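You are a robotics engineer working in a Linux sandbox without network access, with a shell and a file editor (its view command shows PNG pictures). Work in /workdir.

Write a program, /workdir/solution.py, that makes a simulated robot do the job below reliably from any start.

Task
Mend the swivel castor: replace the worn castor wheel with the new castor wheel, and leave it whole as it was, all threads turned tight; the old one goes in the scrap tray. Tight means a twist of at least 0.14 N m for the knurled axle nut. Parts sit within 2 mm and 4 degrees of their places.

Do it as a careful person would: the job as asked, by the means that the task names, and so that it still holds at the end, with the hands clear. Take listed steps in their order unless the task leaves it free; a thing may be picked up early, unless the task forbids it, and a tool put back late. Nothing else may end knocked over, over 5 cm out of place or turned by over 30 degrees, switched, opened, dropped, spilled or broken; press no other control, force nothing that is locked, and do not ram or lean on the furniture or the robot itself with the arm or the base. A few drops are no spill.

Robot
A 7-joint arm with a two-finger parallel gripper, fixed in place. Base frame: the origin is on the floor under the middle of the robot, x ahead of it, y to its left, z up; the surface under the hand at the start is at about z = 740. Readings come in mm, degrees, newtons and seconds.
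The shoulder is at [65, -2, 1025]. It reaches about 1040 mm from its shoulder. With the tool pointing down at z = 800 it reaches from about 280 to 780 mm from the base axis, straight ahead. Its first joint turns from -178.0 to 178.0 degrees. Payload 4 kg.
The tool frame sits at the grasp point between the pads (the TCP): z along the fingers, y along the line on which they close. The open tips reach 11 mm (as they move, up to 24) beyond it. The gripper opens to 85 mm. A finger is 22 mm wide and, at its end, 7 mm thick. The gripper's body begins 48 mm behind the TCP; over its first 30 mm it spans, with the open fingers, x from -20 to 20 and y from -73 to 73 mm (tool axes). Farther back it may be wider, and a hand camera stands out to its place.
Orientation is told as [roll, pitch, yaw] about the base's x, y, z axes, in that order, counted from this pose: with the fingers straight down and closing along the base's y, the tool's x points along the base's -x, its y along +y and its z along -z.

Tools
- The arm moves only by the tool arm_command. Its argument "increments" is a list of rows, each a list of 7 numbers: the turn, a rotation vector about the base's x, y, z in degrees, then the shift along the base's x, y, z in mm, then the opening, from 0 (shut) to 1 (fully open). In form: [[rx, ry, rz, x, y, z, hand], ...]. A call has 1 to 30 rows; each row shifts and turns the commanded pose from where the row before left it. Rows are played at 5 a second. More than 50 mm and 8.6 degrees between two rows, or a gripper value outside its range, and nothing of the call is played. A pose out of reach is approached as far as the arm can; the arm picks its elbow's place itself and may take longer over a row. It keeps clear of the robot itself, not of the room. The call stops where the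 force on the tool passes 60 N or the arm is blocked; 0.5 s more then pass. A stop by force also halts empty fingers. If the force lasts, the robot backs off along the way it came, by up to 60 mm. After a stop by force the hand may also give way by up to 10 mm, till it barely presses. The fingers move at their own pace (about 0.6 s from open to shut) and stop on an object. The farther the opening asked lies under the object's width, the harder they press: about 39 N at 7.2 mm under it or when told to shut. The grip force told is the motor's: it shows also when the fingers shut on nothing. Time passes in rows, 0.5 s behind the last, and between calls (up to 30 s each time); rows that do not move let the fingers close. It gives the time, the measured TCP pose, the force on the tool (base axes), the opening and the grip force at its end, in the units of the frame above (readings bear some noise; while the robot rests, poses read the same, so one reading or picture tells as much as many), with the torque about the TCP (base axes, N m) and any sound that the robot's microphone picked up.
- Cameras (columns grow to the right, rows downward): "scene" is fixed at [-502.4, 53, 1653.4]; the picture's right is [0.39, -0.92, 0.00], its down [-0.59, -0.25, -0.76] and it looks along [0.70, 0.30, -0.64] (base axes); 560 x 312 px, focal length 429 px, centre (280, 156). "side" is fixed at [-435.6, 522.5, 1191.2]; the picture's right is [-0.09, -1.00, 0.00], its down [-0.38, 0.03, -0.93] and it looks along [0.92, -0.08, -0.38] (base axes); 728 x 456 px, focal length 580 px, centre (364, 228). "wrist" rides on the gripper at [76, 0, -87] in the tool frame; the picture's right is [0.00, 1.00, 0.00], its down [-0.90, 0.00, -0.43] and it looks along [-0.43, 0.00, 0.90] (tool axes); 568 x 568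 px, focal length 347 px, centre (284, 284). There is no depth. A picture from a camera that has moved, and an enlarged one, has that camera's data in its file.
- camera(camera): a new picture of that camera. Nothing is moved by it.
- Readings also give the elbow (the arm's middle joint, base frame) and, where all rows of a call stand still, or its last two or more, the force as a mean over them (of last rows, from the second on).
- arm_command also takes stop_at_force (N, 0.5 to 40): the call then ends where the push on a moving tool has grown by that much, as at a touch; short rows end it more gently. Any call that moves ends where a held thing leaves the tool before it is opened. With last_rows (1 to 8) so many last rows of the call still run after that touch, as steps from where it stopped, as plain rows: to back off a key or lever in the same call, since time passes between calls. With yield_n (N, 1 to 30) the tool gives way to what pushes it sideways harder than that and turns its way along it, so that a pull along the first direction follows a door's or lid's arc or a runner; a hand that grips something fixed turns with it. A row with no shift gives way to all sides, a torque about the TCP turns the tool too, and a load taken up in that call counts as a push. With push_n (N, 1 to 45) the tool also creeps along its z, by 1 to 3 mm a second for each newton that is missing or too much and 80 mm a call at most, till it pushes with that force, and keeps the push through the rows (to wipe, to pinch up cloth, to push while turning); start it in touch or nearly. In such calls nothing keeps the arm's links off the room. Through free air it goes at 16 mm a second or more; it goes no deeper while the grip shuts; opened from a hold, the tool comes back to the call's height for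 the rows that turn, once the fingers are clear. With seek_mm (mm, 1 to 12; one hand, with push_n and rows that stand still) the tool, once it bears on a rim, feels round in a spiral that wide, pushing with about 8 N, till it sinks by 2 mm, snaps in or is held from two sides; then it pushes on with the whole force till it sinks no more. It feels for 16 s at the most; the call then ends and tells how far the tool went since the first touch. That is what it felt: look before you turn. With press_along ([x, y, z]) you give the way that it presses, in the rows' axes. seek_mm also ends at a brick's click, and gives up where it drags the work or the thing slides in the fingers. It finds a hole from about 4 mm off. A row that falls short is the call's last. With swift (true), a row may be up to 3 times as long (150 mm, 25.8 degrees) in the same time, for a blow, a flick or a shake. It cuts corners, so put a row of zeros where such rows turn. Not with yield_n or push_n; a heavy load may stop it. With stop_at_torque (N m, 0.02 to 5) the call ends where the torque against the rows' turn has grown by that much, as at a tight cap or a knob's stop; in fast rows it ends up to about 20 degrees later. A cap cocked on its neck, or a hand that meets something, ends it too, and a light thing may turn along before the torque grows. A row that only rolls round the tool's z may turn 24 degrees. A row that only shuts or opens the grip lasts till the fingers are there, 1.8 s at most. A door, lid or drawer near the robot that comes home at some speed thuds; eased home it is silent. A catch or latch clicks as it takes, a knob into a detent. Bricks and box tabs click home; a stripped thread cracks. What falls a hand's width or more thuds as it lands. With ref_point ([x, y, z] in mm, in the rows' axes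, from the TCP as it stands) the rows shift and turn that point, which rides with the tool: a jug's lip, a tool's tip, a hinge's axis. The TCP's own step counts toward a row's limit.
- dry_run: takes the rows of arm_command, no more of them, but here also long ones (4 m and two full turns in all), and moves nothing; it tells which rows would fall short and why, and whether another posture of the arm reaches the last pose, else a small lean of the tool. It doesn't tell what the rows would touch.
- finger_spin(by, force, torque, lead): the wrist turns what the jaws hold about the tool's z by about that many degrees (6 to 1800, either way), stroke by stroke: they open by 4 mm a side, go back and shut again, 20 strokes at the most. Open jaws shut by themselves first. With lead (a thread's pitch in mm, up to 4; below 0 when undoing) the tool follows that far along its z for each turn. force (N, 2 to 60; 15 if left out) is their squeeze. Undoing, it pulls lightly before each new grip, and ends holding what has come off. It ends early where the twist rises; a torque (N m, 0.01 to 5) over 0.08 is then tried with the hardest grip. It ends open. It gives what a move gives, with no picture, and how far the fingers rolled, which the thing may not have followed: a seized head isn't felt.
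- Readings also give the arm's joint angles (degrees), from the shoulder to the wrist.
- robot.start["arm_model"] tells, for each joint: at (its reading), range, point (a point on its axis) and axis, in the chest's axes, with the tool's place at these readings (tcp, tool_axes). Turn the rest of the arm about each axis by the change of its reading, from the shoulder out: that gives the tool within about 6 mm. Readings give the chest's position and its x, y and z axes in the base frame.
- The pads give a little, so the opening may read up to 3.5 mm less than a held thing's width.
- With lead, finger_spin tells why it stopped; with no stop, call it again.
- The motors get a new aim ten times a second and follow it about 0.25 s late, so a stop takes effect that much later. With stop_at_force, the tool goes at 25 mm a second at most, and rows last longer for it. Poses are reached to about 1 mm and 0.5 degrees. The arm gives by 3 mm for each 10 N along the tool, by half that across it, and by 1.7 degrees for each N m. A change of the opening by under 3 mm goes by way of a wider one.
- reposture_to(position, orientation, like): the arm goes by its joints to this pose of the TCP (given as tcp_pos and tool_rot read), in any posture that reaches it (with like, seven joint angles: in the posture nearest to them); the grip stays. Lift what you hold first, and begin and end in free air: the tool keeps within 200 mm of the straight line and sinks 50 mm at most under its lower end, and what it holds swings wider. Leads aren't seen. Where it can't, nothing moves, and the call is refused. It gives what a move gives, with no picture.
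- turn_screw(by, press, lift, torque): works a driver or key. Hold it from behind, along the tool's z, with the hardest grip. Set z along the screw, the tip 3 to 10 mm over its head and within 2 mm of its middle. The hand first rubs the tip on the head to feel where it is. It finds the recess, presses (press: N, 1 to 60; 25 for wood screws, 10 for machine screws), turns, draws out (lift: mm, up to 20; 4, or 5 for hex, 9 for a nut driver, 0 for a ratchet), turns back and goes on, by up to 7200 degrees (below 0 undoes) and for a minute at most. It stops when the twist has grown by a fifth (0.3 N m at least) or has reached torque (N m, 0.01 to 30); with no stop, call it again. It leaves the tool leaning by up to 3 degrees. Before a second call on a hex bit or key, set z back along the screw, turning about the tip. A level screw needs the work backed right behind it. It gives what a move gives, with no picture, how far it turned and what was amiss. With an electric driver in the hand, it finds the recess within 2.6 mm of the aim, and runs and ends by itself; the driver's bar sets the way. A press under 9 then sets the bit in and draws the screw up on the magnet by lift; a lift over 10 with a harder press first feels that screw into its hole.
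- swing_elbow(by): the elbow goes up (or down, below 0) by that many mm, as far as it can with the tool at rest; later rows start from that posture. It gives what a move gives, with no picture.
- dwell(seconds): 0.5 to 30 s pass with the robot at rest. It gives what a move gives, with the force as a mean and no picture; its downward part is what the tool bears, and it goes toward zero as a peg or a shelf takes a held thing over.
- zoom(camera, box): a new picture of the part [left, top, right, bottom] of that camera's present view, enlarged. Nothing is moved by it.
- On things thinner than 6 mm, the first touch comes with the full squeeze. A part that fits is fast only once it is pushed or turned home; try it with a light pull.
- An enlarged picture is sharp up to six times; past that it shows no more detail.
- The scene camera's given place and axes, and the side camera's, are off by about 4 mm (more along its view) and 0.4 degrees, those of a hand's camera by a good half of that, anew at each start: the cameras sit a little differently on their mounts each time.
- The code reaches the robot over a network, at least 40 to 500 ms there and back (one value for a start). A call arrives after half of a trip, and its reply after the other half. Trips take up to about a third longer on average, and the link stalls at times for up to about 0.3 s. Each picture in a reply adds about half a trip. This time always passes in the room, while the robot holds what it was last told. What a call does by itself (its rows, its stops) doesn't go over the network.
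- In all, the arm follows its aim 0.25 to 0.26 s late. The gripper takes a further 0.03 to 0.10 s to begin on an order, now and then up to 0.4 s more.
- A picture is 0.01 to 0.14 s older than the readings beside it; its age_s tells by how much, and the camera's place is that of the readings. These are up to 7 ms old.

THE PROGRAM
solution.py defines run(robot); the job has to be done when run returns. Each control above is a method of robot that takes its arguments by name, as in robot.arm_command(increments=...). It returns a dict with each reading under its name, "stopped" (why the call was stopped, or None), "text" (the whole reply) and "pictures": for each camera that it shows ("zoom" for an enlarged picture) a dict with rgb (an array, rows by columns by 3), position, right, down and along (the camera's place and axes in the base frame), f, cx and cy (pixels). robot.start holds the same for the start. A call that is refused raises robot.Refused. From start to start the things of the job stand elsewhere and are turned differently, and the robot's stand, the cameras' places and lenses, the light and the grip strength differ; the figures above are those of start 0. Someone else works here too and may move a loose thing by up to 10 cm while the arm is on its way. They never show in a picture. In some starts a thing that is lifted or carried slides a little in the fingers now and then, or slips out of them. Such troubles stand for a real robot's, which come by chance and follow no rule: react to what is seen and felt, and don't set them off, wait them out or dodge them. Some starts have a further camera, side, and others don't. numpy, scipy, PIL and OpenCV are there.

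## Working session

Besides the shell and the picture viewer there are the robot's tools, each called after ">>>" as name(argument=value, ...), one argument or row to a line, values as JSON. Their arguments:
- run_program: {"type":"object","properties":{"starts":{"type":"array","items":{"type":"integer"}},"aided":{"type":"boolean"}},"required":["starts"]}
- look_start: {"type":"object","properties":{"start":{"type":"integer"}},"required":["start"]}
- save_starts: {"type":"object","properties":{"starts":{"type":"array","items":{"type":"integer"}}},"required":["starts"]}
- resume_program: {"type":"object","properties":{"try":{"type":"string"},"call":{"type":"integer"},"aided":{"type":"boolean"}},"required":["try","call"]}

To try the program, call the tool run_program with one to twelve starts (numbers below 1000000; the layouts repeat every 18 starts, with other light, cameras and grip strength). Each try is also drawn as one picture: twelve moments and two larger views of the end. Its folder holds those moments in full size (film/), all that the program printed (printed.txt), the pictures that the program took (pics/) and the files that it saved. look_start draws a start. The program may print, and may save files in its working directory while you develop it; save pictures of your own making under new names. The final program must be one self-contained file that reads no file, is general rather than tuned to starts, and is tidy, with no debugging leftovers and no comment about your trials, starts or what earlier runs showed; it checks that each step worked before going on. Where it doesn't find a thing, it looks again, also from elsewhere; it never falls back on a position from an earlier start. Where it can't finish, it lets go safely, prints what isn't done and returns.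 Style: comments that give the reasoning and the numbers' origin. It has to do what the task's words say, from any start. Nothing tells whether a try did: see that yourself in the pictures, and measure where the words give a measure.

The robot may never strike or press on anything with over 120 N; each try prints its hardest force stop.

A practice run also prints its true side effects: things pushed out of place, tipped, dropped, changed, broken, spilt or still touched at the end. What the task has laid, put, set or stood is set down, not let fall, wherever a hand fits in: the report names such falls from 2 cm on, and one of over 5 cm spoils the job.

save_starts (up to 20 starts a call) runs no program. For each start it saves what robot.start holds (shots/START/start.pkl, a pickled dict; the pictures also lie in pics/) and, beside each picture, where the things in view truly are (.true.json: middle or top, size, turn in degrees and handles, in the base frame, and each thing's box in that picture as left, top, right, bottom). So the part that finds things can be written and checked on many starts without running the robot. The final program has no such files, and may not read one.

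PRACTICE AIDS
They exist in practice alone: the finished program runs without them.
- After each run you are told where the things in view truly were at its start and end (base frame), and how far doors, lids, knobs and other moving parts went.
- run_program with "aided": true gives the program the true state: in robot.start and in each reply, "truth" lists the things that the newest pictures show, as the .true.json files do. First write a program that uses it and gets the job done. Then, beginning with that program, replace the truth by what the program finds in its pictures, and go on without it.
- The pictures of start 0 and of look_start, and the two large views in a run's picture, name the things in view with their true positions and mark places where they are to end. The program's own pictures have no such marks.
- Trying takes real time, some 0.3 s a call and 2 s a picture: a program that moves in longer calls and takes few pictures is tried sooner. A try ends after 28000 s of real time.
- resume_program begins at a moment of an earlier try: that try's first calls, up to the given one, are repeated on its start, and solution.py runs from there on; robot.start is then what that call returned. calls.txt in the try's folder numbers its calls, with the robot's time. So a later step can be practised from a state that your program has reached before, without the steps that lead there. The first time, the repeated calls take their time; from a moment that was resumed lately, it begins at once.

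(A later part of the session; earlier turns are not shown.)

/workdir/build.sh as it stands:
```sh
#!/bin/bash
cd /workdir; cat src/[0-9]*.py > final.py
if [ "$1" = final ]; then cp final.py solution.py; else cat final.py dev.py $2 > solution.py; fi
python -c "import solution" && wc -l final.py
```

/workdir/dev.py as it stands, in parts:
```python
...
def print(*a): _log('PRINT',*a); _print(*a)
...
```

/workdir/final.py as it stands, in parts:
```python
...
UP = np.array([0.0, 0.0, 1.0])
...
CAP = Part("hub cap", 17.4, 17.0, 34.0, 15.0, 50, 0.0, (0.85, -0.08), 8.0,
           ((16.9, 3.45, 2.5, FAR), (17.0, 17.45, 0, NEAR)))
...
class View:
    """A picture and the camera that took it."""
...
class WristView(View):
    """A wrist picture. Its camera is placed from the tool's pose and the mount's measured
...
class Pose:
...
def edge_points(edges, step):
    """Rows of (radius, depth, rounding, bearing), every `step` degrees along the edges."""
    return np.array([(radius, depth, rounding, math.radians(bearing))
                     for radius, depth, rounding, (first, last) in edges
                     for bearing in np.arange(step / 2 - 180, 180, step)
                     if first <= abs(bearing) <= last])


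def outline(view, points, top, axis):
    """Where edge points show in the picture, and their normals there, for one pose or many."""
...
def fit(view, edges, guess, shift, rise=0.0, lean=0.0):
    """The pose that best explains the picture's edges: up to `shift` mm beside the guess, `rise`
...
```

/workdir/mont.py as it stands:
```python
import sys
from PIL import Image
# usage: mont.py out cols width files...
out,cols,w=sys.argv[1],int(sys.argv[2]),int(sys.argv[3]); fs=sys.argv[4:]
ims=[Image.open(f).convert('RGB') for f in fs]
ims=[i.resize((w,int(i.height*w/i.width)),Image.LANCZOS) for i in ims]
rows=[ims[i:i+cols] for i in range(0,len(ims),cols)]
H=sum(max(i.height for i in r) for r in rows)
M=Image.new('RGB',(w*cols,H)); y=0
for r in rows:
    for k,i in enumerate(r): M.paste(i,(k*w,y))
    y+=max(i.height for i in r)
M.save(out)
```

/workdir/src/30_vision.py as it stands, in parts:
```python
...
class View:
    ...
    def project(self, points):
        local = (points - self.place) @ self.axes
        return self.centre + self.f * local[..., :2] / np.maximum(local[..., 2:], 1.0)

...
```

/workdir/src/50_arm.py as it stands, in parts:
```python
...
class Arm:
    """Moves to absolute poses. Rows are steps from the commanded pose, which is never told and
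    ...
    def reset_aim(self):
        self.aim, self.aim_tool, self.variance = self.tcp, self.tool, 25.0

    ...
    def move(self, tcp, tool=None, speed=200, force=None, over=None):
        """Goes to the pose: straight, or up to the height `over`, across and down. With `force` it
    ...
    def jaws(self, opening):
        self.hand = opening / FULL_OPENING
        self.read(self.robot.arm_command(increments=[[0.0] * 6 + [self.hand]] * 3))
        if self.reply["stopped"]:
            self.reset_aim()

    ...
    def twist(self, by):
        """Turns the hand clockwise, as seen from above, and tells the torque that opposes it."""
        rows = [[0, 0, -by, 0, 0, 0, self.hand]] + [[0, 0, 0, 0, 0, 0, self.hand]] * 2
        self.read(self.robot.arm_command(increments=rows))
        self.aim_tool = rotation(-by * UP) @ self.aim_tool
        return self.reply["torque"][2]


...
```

View /workdir/runs/017_start16/film.png

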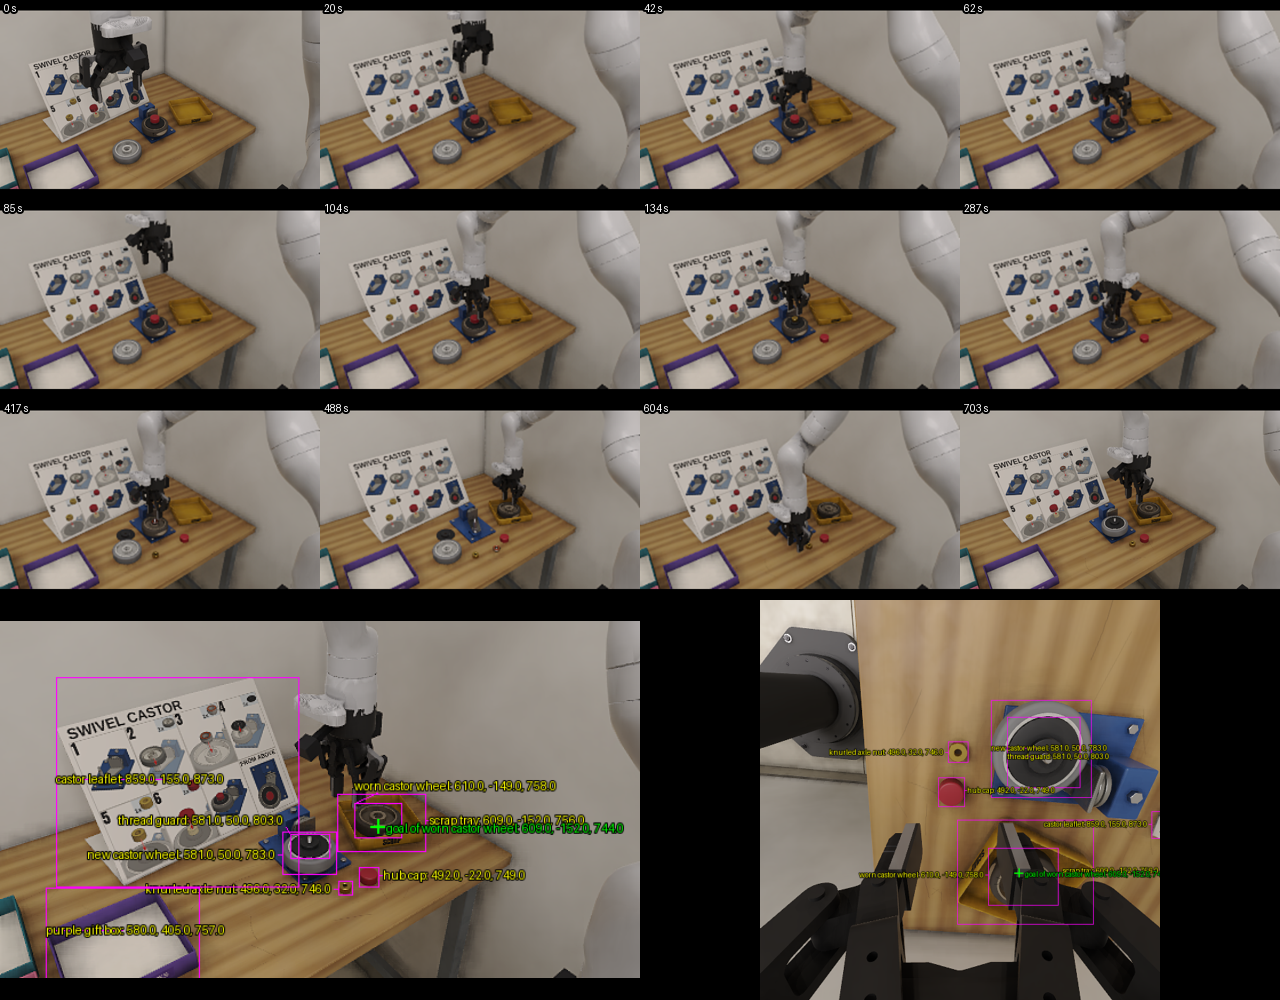

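```bash
cd /workdir && cat > rv.py <<'EOF'
# dev: load the views of a run
import json,glob,numpy as np,cv2
from PIL import Image
import final as S
np.set_printoptions(precision=2,suppress=True,linewidth=200)
def load(run):
    m=json.load(open(f'runs/{run}/meta2.json'))
    fs=sorted(f for f in glob.glob(f'runs/{run}/pics/*.png') if '/000_' not in f)
    fs.sort(key=lambda f:int(f.split('/')[-1].split('_')[0]))
    assert len(fs)==len(m['pics']),(len(fs),len(m['pics']))
    for f,p in zip(fs,m['pics']): p['file']=f
    return m
def view(m,p):
    pic=dict(p,rgb=np.array(Image.open(p['file']).convert('RGB')))
    if p['cam']!='wrist': return S.View(pic)
    tool=S.Rotation.from_euler('xyz',p['rot'],degrees=True).as_matrix()@S.TOOL_DOWN
    v=S.WristView(pic,np.array(p['tcp']),tool,p['w'],np.array(m['mount'])); v.cast=np.array(m['cast']); return v
def draw(v,items,size=568):
    im=v.rgb.copy()
    for edges,pose,c in items:
        uv,_=S.outline(v,S.edge_points(edges,6),pose.top,pose.axis)
        for u in uv: cv2.circle(im,tuple(int(round(a*16)) for a in u),16,c,-1,cv2.LINE_AA,4)
    return cv2.resize(im,(size,int(size*im.shape[0]/im.shape[1])),interpolation=cv2.INTER_AREA)
def save(ims,cols,f='/tmp/m.png'):
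    while len(ims)%cols: ims.append(ims[0]*0)
    Image.fromarray(np.vstack([np.hstack(ims[i:i+cols]) for i in range(0,len(ims),cols)])).save(f)
def truth(p,name):
    for t in p['truth'] or []:
        if t['name']==name: return t
EOF
cat > t13.py <<'EOF'
from rv import *
ims=[]
for run,lo,hi in(('017_start6',277,292),('017_start5',325,342)):
    m=load(run)
    for p in m['pics']:
        if lo<p['n']<hi:
            v=view(m,p); t=truth(p,'hub cap'); print(t)
            g=S.Pose(np.array(t['centre'])+[0,0,8.4],S.UP)
            q=S.fit(v,S.CAP.edges,g,4,3); print(p['n'],q)
            ims.append(draw(v,[(S.CAP.edges,q,(0,255,0))],480))
save(ims,3)
EOF
python t13.py
```

```text
{'name': 'hub cap', 'centre': [658.0, 61.0, 749.0], 'size': [34.0, 34.0, 18.0], 'yaw': -90.0, 'tilt': 0, 'foot_top_z': [740.0, 757.0]}
280 Pose(top=array([658.13,  58.63, 753.8 ]), axis=array([0., 0., 1.]), support=np.float64(1.0))
{'name': 'hub cap', 'centre': [658.0, 61.0, 749.0], 'size': [34.0, 34.0, 18.0], 'yaw': -90.0, 'tilt': 0, 'foot_top_z': [740.0, 757.0]}
283 Pose(top=array([657.99,  58.84, 754.37]), axis=array([0., 0., 1.]), support=np.float64(0.972972972972973))
{'name': 'hub cap', 'centre': [630.0, -47.0, 839.0], 'size': [34.0, 34.0, 18.0], 'yaw': -90.0, 'tilt': 1, 'foot_top_z': [830.0, 848.0]}
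291 Pose(top=array([629.51, -47.04, 846.94]), axis=array([0., 0., 1.]), support=np.float64(1.0))
{'name': 'hub cap', 'centre': [608.0, 109.0, 749.0], 'size': [34.0, 34.0, 18.0], 'yaw': -90.0, 'tilt': 0, 'foot_top_z': [740.0, 757.0]}
328 Pose(top=array([608.1 , 109.37, 756.42]), axis=array([0., 0., 1.]), support=np.float64(0.918918918918919))
{'name': 'hub cap', 'centre': [608.0, 109.0, 749.0], 'size': [34.0, 34.0, 18.0], 'yaw': -90.0, 'tilt': 0, 'foot_top_z': [740.0, 757.0]}
332 Pose(top=array([608.31, 110.44, 755.  ]), axis=array([0., 0., 1.]), support=np.float64(0.9594594594594594))
{'name': 'hub cap', 'centre': [582.0, -1.0, 840.0], 'size': [34.0, 34.0, 18.0], 'yaw': -90.0, 'tilt': 0, 'foot_top_z': [831.0, 849.0]}
341 Pose(top=array([581.82,  -0.61, 848.33]), axis=array([0., 0., 1.]), support=np.float64(1.0))
```

View /tmp/m.png

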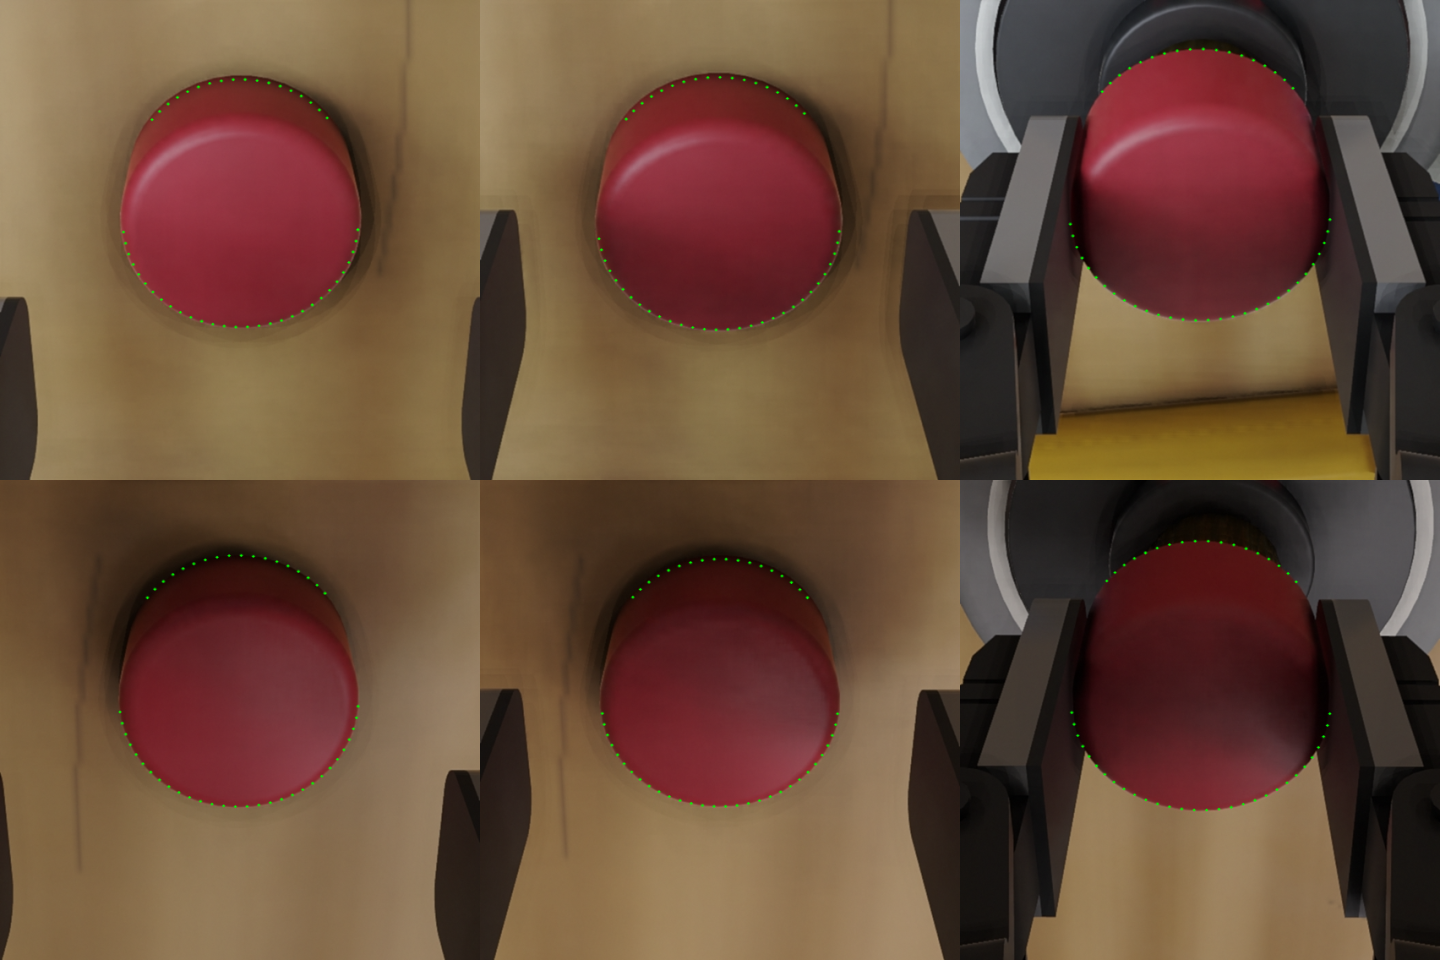

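```bash
cd /workdir && grep -n -i "spin" runs/017_start2/calls.txt | head -6 | cut -c1-200; sed -n 1,5p runs/017_start2/calls.txt | cut -c1-200; cat > x1.py <<'EOF'

def run(robot):
    arm=Arm(robot)
    def st(n):
        r=arm.reply; print(n,r['tcp_pos'],r['contact_force'],r['gripper_width'],r['stopped'])
    def tr():
        print([ (t['centre'],t['tilt']) for t in robot.camera(camera='wrist')['truth'] if 'nut' in t['name']])
    st('start'); tr()
    arm.jaws(0); st('shut')
    arm.move(arm.tcp+12*UP,force=10); st('lift'); tr()
EOF
./build.sh dev x1.py
```

```text
91:91 185.9 s finger_spin
92:92 254.2 s finger_spin
93:93 320.6 s finger_spin
124:124 388.9 s finger_spin
125:125 466.4 s finger_spin
126:126 545.7 s finger_spin
1 1.2 s arm_command
2 2.3 s dwell
3 2.4 s camera
4 3.8 s dwell
5 3.9 s zoom
1061 final.py
```

>>> resume_program(
  try="017_start2",
  call=123,
  aided=true,
)

```text
start 2: the program ran to its end; ended at 357 s after 4 calls; force stops 0; side effects: castor nut is still touched; picture: runs/018_start2/film.png
truly, at the start (base frame, mm): new castor wheel middle [412.0, -46.0, 754.0], turned -79.0 degrees; thread guard middle [530.0, 0.0, 803.0], turned -90.0 degrees; hub cap middle [530.0, 0.0, 817.0], turned -90.0 degrees; worn castor wheel middle [530.0, 0.0, 783.0], turned -90.0 degrees; castor scrap top [570.0, -200.0, 744.0], turned -97.0 degrees
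truly, at the end (base frame, mm): new castor wheel middle [412.0, -46.0, 754.0], turned -79.0 degrees; thread guard middle [530.0, 0.0, 803.0], turned -90.0 degrees; knurled axle nut middle [530.0, 0.0, 822.0], turned -59.0 degrees; hub cap middle [502.0, 109.0, 749.0], turned -90.0 degrees; worn castor wheel middle [530.0, 0.0, 783.0], turned -90.0 degrees; castor scrap top [570.0, -200.0, 744.0], turned -97.0 degrees; scrap tray middle [570.0, -200.0, 756.0], turned -97.0 degrees; castor leaflet middle [814.0, -18.0, 873.0], turned -88.0 degrees; purple gift box middle [530.0, 355.0, 757.0], turned -90.0 degrees
start [530.3, 0.0, 842.3] [0.8, 0.4, -0.3] 39.7 None
[([530.0, 0.0, 822.0], 0)]
shut [530.2, -0.1, 842.6] [-0.6, 0.4, 0.5] 23.0 None
lift [530.2, -0.1, 842.6] [0.2, 0.4, 0.1] 23.0 stopped in row 3: the force on the tool changed by as much as was asked; the commanded pose now lies on the row's line, as far along as the tool got
[([530.0, 0.0, 822.0], 0)]
```

```bash
cd /workdir && cat > x1.py <<'EOF'

def run(robot):
    arm=Arm(robot)
    def st(n):
        r=arm.reply; print(n,r['tcp_pos'],r['tool_rot'][2],r['contact_force'],r['torque'],r['gripper_width'],(r['stopped'] or '')[:30],r.get('heard',''),[ (t['centre'],t['yaw'],t['tilt']) for t in robot.camera(camera='wrist')['truth'] if 'nut' in t['name']])
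    st('start')
    arm.jaws(0); st('shut')
    for i in range(4):
        arm.twist(-5); st('ccw')
    arm.reset_aim(); arm.move(arm.tcp+12*UP,force=10); st('lift')
    for i in range(4):
        arm.twist(8); st('cw')
    for i in range(6):
        arm.twist(-8); st('ccw')
    arm.reset_aim(); arm.move(arm.tcp+22*UP,force=25); st('lift')
EOF
./build.sh dev x1.py
```

```text
1061 final.py
```

>>> resume_program(
  try="017_start2",
  call=123,
  aided=true,
)

```text
start 2: the program ran to its end; ended at 379 s after 35 calls; force stops 0; side effects: castor nut is still touched; picture: runs/019_start2/film.png
truly, at the start (base frame, mm): new castor wheel middle [412.0, -46.0, 754.0], turned -79.0 degrees; thread guard middle [530.0, 0.0, 803.0], turned -90.0 degrees; hub cap middle [530.0, 0.0, 817.0], turned -90.0 degrees; worn castor wheel middle [530.0, 0.0, 783.0], turned -90.0 degrees; castor scrap top [570.0, -200.0, 744.0], turned -97.0 degrees
truly, at the end (base frame, mm): new castor wheel middle [412.0, -46.0, 754.0], turned -79.0 degrees; thread guard middle [530.0, 0.0, 803.0], turned -90.0 degrees; knurled axle nut middle [529.0, 1.0, 844.0], turned -37.0 degrees; hub cap middle [502.0, 109.0, 749.0], turned -90.0 degrees; worn castor wheel middle [530.0, 0.0, 783.0], turned -90.0 degrees; castor scrap top [570.0, -200.0, 744.0], turned -97.0 degrees; scrap tray middle [570.0, -200.0, 756.0], turned -97.0 degrees; castor leaflet middle [814.0, -18.0, 873.0], turned -88.0 degrees; purple gift box middle [530.0, 355.0, 757.0], turned -90.0 degrees
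start [530.3, 0.0, 842.3] -89.3 [0.8, 0.4, -0.3] [0.04, 0.02, 0.0] 39.7   [([530.0, 0.0, 822.0], -59.0, 0)]
shut [530.2, -0.1, 842.6] -89.3 [-0.6, 0.4, 0.5] [0.0, -0.01, 0.03] 23.0   [([530.0, 0.0, 822.0], -59.0, 0)]
ccw [530.3, -0.1, 842.6] -84.4 [0.0, 0.1, 0.4] [-0.01, 0.03, 0.0] 23.0   [([530.0, 0.0, 822.0], -54.0, 0)]
ccw [530.2, 0.2, 842.6] -79.8 [1.0, -1.2, -0.4] [-0.02, -0.06, -0.16] 23.0   [([530.0, 0.0, 822.0], -52.0, 0)]
ccw [529.6, 1.0, 842.7] -74.7 [-0.5, 0.0, -0.8] [-0.02, 0.0, -0.03] 23.0   [([530.0, 0.0, 822.0], -53.0, 0)]
ccw [530.0, 0.5, 842.6] -69.6 [0.7, -0.5, -1.0] [-0.04, 0.0, -0.11] 22.3   [([530.0, 0.0, 822.0], -52.0, 0)]
lift [530.0, 0.6, 842.3] -69.4 [0.5, -0.2, 0.1] [-0.01, 0.03, 0.02] 22.3 stopped in row 3: the force on  [([530.0, 0.0, 822.0], -53.0, 0)]
cw [530.1, 0.6, 842.3] -77.3 [0.1, 0.3, 0.2] [0.01, -0.03, 0.02] 22.3   [([530.0, 0.0, 822.0], -61.0, 0)]
cw [530.1, 0.6, 842.3] -85.3 [0.0, 0.4, 0.0] [0.03, -0.01, 0.02] 22.3   [([530.0, 0.0, 822.0], -69.0, 0)]
cw [530.2, 0.6, 842.2] -93.5 [0.3, 0.5, -0.5] [0.0, -0.04, -0.03] 22.3   [([530.0, 0.0, 822.0], -77.0, 0)]
cw [530.2, 0.6, 842.2] -101.5 [-0.3, 0.6, -1.0] [0.0, 0.03, -0.02] 22.3   [([530.0, 0.0, 822.0], -85.0, 0)]
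ccw [530.2, 0.6, 842.2] -93.7 [-1.1, 0.4, -0.1] [-0.02, 0.02, 0.01] 22.3   [([530.0, 0.0, 822.0], -77.0, 0)]
ccw [530.1, 0.6, 842.3] -85.6 [0.1, 0.1, 0.0] [-0.01, 0.01, 0.01] 22.3   [([530.0, 0.0, 822.0], -69.0, 0)]
ccw [530.1, 0.6, 842.3] -77.3 [1.6, -2.8, -0.4] [-0.04, 0.07, 0.0] 22.3   [([530.0, 0.0, 822.0], -61.0, 0)]
ccw [529.9, 1.1, 842.3] -69.5 [0.1, -0.9, 0.1] [0.01, -0.02, 0.0] 22.3   [([530.0, 1.0, 822.0], -53.0, 0)]
ccw [529.9, 1.0, 842.4] -61.6 [-0.5, 0.7, -0.1] [-0.02, 0.03, 0.01] 22.3   [([530.0, 1.0, 822.0], -45.0, 0)]
ccw [530.2, 0.9, 842.3] -53.6 [1.0, -0.1, 1.8] [-0.04, -0.05, -0.03] 22.3   [([530.0, 1.0, 822.0], -37.0, 0)]
lift [529.1, 1.0, 864.3] -53.6 [0.0, 0.4, -0.2] [-0.01, 0.02, -0.01] 22.3   [([529.0, 1.0, 844.0], -37.0, 0)]
```

```bash
cd /workdir && grep -B9 "left the tool" runs/014_start0/log.txt | cut -c1-170; echo; grep -B5 "left the tool" runs/014_start11/log.txt | cut -c1-170; echo; grep -B6 "left the tool" runs/011_start0/printed.txt | cut -c1-170; echo; grep -h -E "sight .*\((3, 4, 5|8, 10, 30)\)" runs/01[47]_*/log.txt | awk '{print $NF}' | sort -n | uniq -c
```

```text
109 spin<unscrew<pick<take_off 269.4 [300.1, 480.0, 841.4] [0.2, -0.7, 84.1] F [0.08, -0.04, -0.2] Tz -0.01 w 34.4 j7 165.3 ['fingers rolled: -720.0', 'strokes: 5']
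110 spin<unscrew<pick<take_off 335.2 [300.5, 479.6, 849.4] [0.9, -0.9, 83.7] F [0.2, 0.5, -0.8] Tz 0.05 w 22.0 j7 165.6 ['fingers rolled: -720.0', 'strokes: 5', 'stopped:
111 jaws<pick<take_off 336.4 [300.4, 479.5, 849.2] [0.9, -0.9, 83.7] F [-0.34, 0.3, -0.33] Tz 0.0 w 22.0 j7 165.6 
112 move<pick<take_off 337.3 [300.1, 479.5, 853.4] [0.9, -0.9, 83.8] F [0.1, -0.8, -0.8] Tz 0.02 w 22.0 j7 165.7 
113 move<carry<set_down<take_off 340.8 [226.2, 391.3, 852.6] [0.3, 0.2, -25.7] F [-1.1, 0.2, -0.7] Tz -0.02 w 22.0 j7 63.5 
114 rest<close_up<carry<set_down<take_off 341.9 [226.4, 391.4, 852.5] [0.3, 0.3, -25.6] F [0.12, -0.11, -0.37] Tz 0.0 w 22.0 j7 63.6 
115 close_up<carry<set_down<take_off zoom {'camera': 'wrist', 'box': [214, 276, 356, 417]}
      sight axle nut (3, 4, 5) OK sup 0.92 [225.89 391.77 836.76] tilt 0.7 | truth [226.0, 391.0, 831.0] [825.0, 837.0] 1
116 move<set_down<take_off 343.6 [229.9, 391.0, 806.0] [0.3, 0.2, -25.6] F [-0.5, -0.4, 0.3] Tz -0.02 w 22.0 j7 60.6 
117 move<set_down<take_off 345.6 [228.3, 391.5, 782.3] [0.3, 0.2, -25.6] F [-0.3, -0.4, 0.8] Tz -0.01 w 0.2 j7 58.6 ['stopped in row 7: the held thing left the tool; the 

97 spin<unscrew<pick<take_off 184.1 [629.7, 0.2, 836.3] [0.4, -0.3, 10.0] F [0.27, -0.11, -0.05] Tz -0.03 w 34.4 j7 165.7 ['fingers rolled: -820.0', 'strokes: 6']
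98 spin<unscrew<pick<take_off 251.7 [629.2, 0.0, 839.0] [0.2, 0.0, 10.0] F [-0.04, 0.14, 0.03] Tz 0.01 w 34.4 j7 164.5 ['fingers rolled: -720.0', 'strokes: 5']
99 spin<unscrew<pick<take_off 317.8 [630.0, -0.3, 846.4] [-0.2, 0.2, 10.1] F [-0.5, -0.8, 0.2] Tz 0.01 w 22.3 j7 164.6 ['fingers rolled: -720.0', 'strokes: 5', 'stopped: 
100 jaws<pick<take_off 318.9 [629.9, -0.2, 846.3] [-0.2, 0.2, 10.1] F [0.1, -0.12, 0.09] Tz 0.01 w 22.3 j7 164.6 
101 move<pick<take_off 319.9 [630.4, 0.8, 853.5] [-0.2, 0.1, 10.1] F [0.5, 0.1, -0.5] Tz 0.03 w 22.3 j7 164.8 
102 move<carry<set_down<take_off 322.3 [577.3, 44.1, 854.2] [-0.2, 0.0, -49.7] F [0.8, 0.2, -0.3] Tz 0.01 w 0.2 j7 105.9 ['stopped in row 10: the held thing left the tool

grip 320.4 [299.9, 480.7, 809.9] [-0.1, -0.1, -26.7] F [-1.02, -0.35, 0.83] Tz -0.01 w 34.4 38.5 j7 66.7 
     worn castor wheel [300.0, 480.0, 783.0] 0.0 0 [769.0, 797.0]
   off [  0.1  -0.7 -26.9]
lift 323.8 [299.4, 480.1, 867.7] [0.0, -0.2, -26.7] F [0.3, 0.1, -1.3] Tz -0.01 w 34.4 38.7 j7 68.8 
go 326.3 [507.9, 437.3, 864.8] [-0.2, 0.2, -26.6] F [0.0, -0.5, -0.3] Tz -0.01 w 0.1 19.7 j7 93.3 
QUIT lost old
grip 327.1 [508.4, 437.2, 865.5] [-0.2, 0.0, -26.6] F [-0.22, -0.11, 0.19] Tz 0.01 w 0.1 20.3 j7 93.3 ['stopped in row 1: the held thing left the tool; the commanded pose

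    158 0
     42 1
      3 2
```

```bash
cd /workdir && python mont.py /tmp/m.png 3 480 runs/017_start16/pics/011_wrist.png runs/017_start16/pics/018_wrist.png runs/017_start16/map.png runs/017_start16/pics/188_wrist.png runs/017_start16/pics/173_zoom.png runs/017_start16/pics/212_zoom.png
```

```text
(no output)
```

View /tmp/m.png

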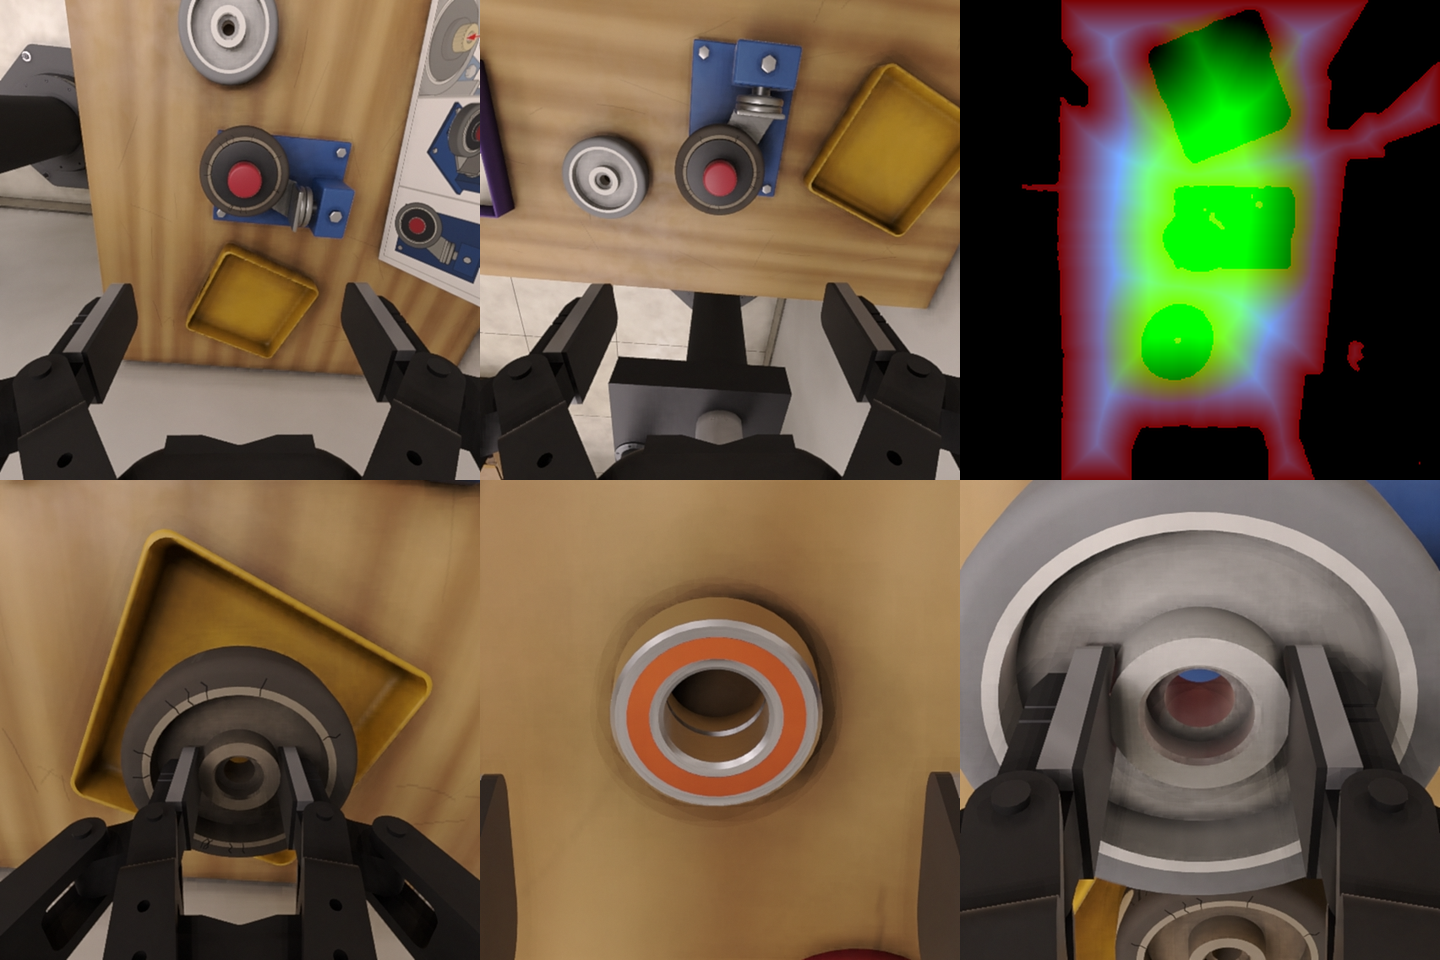

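```bash
cd /workdir && cat > t14.py <<'EOF'
from rv import *
m=load('017_start16')
vs={p['file'][-13:-10]:view(m,p) for p in m['pics'] if p['file'].endswith('wrist.png')}
def tri(obs):
    f=lambda x:np.concatenate([vs[k].project(x)-np.array(uv)*568/480 for k,uv in obs])
    r=S.least_squares(f,[650,0,800]); return r.x,r.fun
print('bolt',tri([('011',(335,216)),('018',(289,63))]))
print('block corner',tri([('011',(354,190)),('018',(257,41))]))
print('plate bolt',tri([('011',(341,153)),('018',(224,51))]))
print('plate corner',tri([('011',(350,141)),('018',(213,39))]))
print('tray',tri([('011',(229,243)),('018',(327,191))]),tri([('011',(319,292)),('018',(409,63))]),tri([('011',(186,322)),('018',(420,236))]))
print(m['top'])
EOF
python t14.py; grep -o '"name": "scrap tray"[^}]*' runs/017_start16/meta2.json | head -1; grep -o '"name": "scrap tray"[^}]*' runs/017_start5/meta2.json | head -1; grep -o '"name": "[a-z ]*"' runs/017_start16/meta2.json | sort | uniq -c
```

```text
bolt (array([687.1 ,  14.73, 801.71]), array([-0.02,  0.02, -0.02, -0.02]))
block corner (array([701.1 ,  46.23, 801.1 ]), array([-0.08,  0.08, -0.08, -0.06]))
plate bolt (array([696.92,  77.42, 746.51]), array([ 0.4 , -0.37,  0.38,  0.29]))
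plate corner (array([708.19,  90.92, 735.47]), array([ 0.09, -0.08,  0.09,  0.06]))
tray (array([565.83, -55.32, 763.9 ]), array([-3.97,  5.04, -4.04, -4.25])) (array([ 703.07, -111.72,  769.24]), array([-0.12,  0.14, -0.09, -0.09])) (array([ 510.63, -204.66,  749.87]), array([-1.74,  2.65, -1.68, -2.15]))
[579.9410021063239, 49.79636428440784, 825.7137311925752]
"name": "scrap tray", "centre": [609.0, -152.0, 756.0], "size": [150.0, 150.0, 32.0], "yaw": -111.0, "tilt": 0, "foot_top_z": [740.0, 772.0]
"name": "scrap tray", "centre": [678.0, -230.0, 756.0], "size": [150.0, 150.0, 32.0], "yaw": -104.0, "tilt": 0, "foot_top_z": [740.0, 772.0]
     66 "name": "castor leaflet"
     69 "name": "castor scrap"
     69 "name": "hub cap"
     22 "name": "knurled axle nut"
     69 "name": "new castor wheel"
      3 "name": "pink gift box"
     54 "name": "purple gift box"
     66 "name": "scrap tray"
      2 "name": "teal gift box"
     69 "name": "thread guard"
      8 "name": "wheel bearing"
     69 "name": "worn castor wheel"
```

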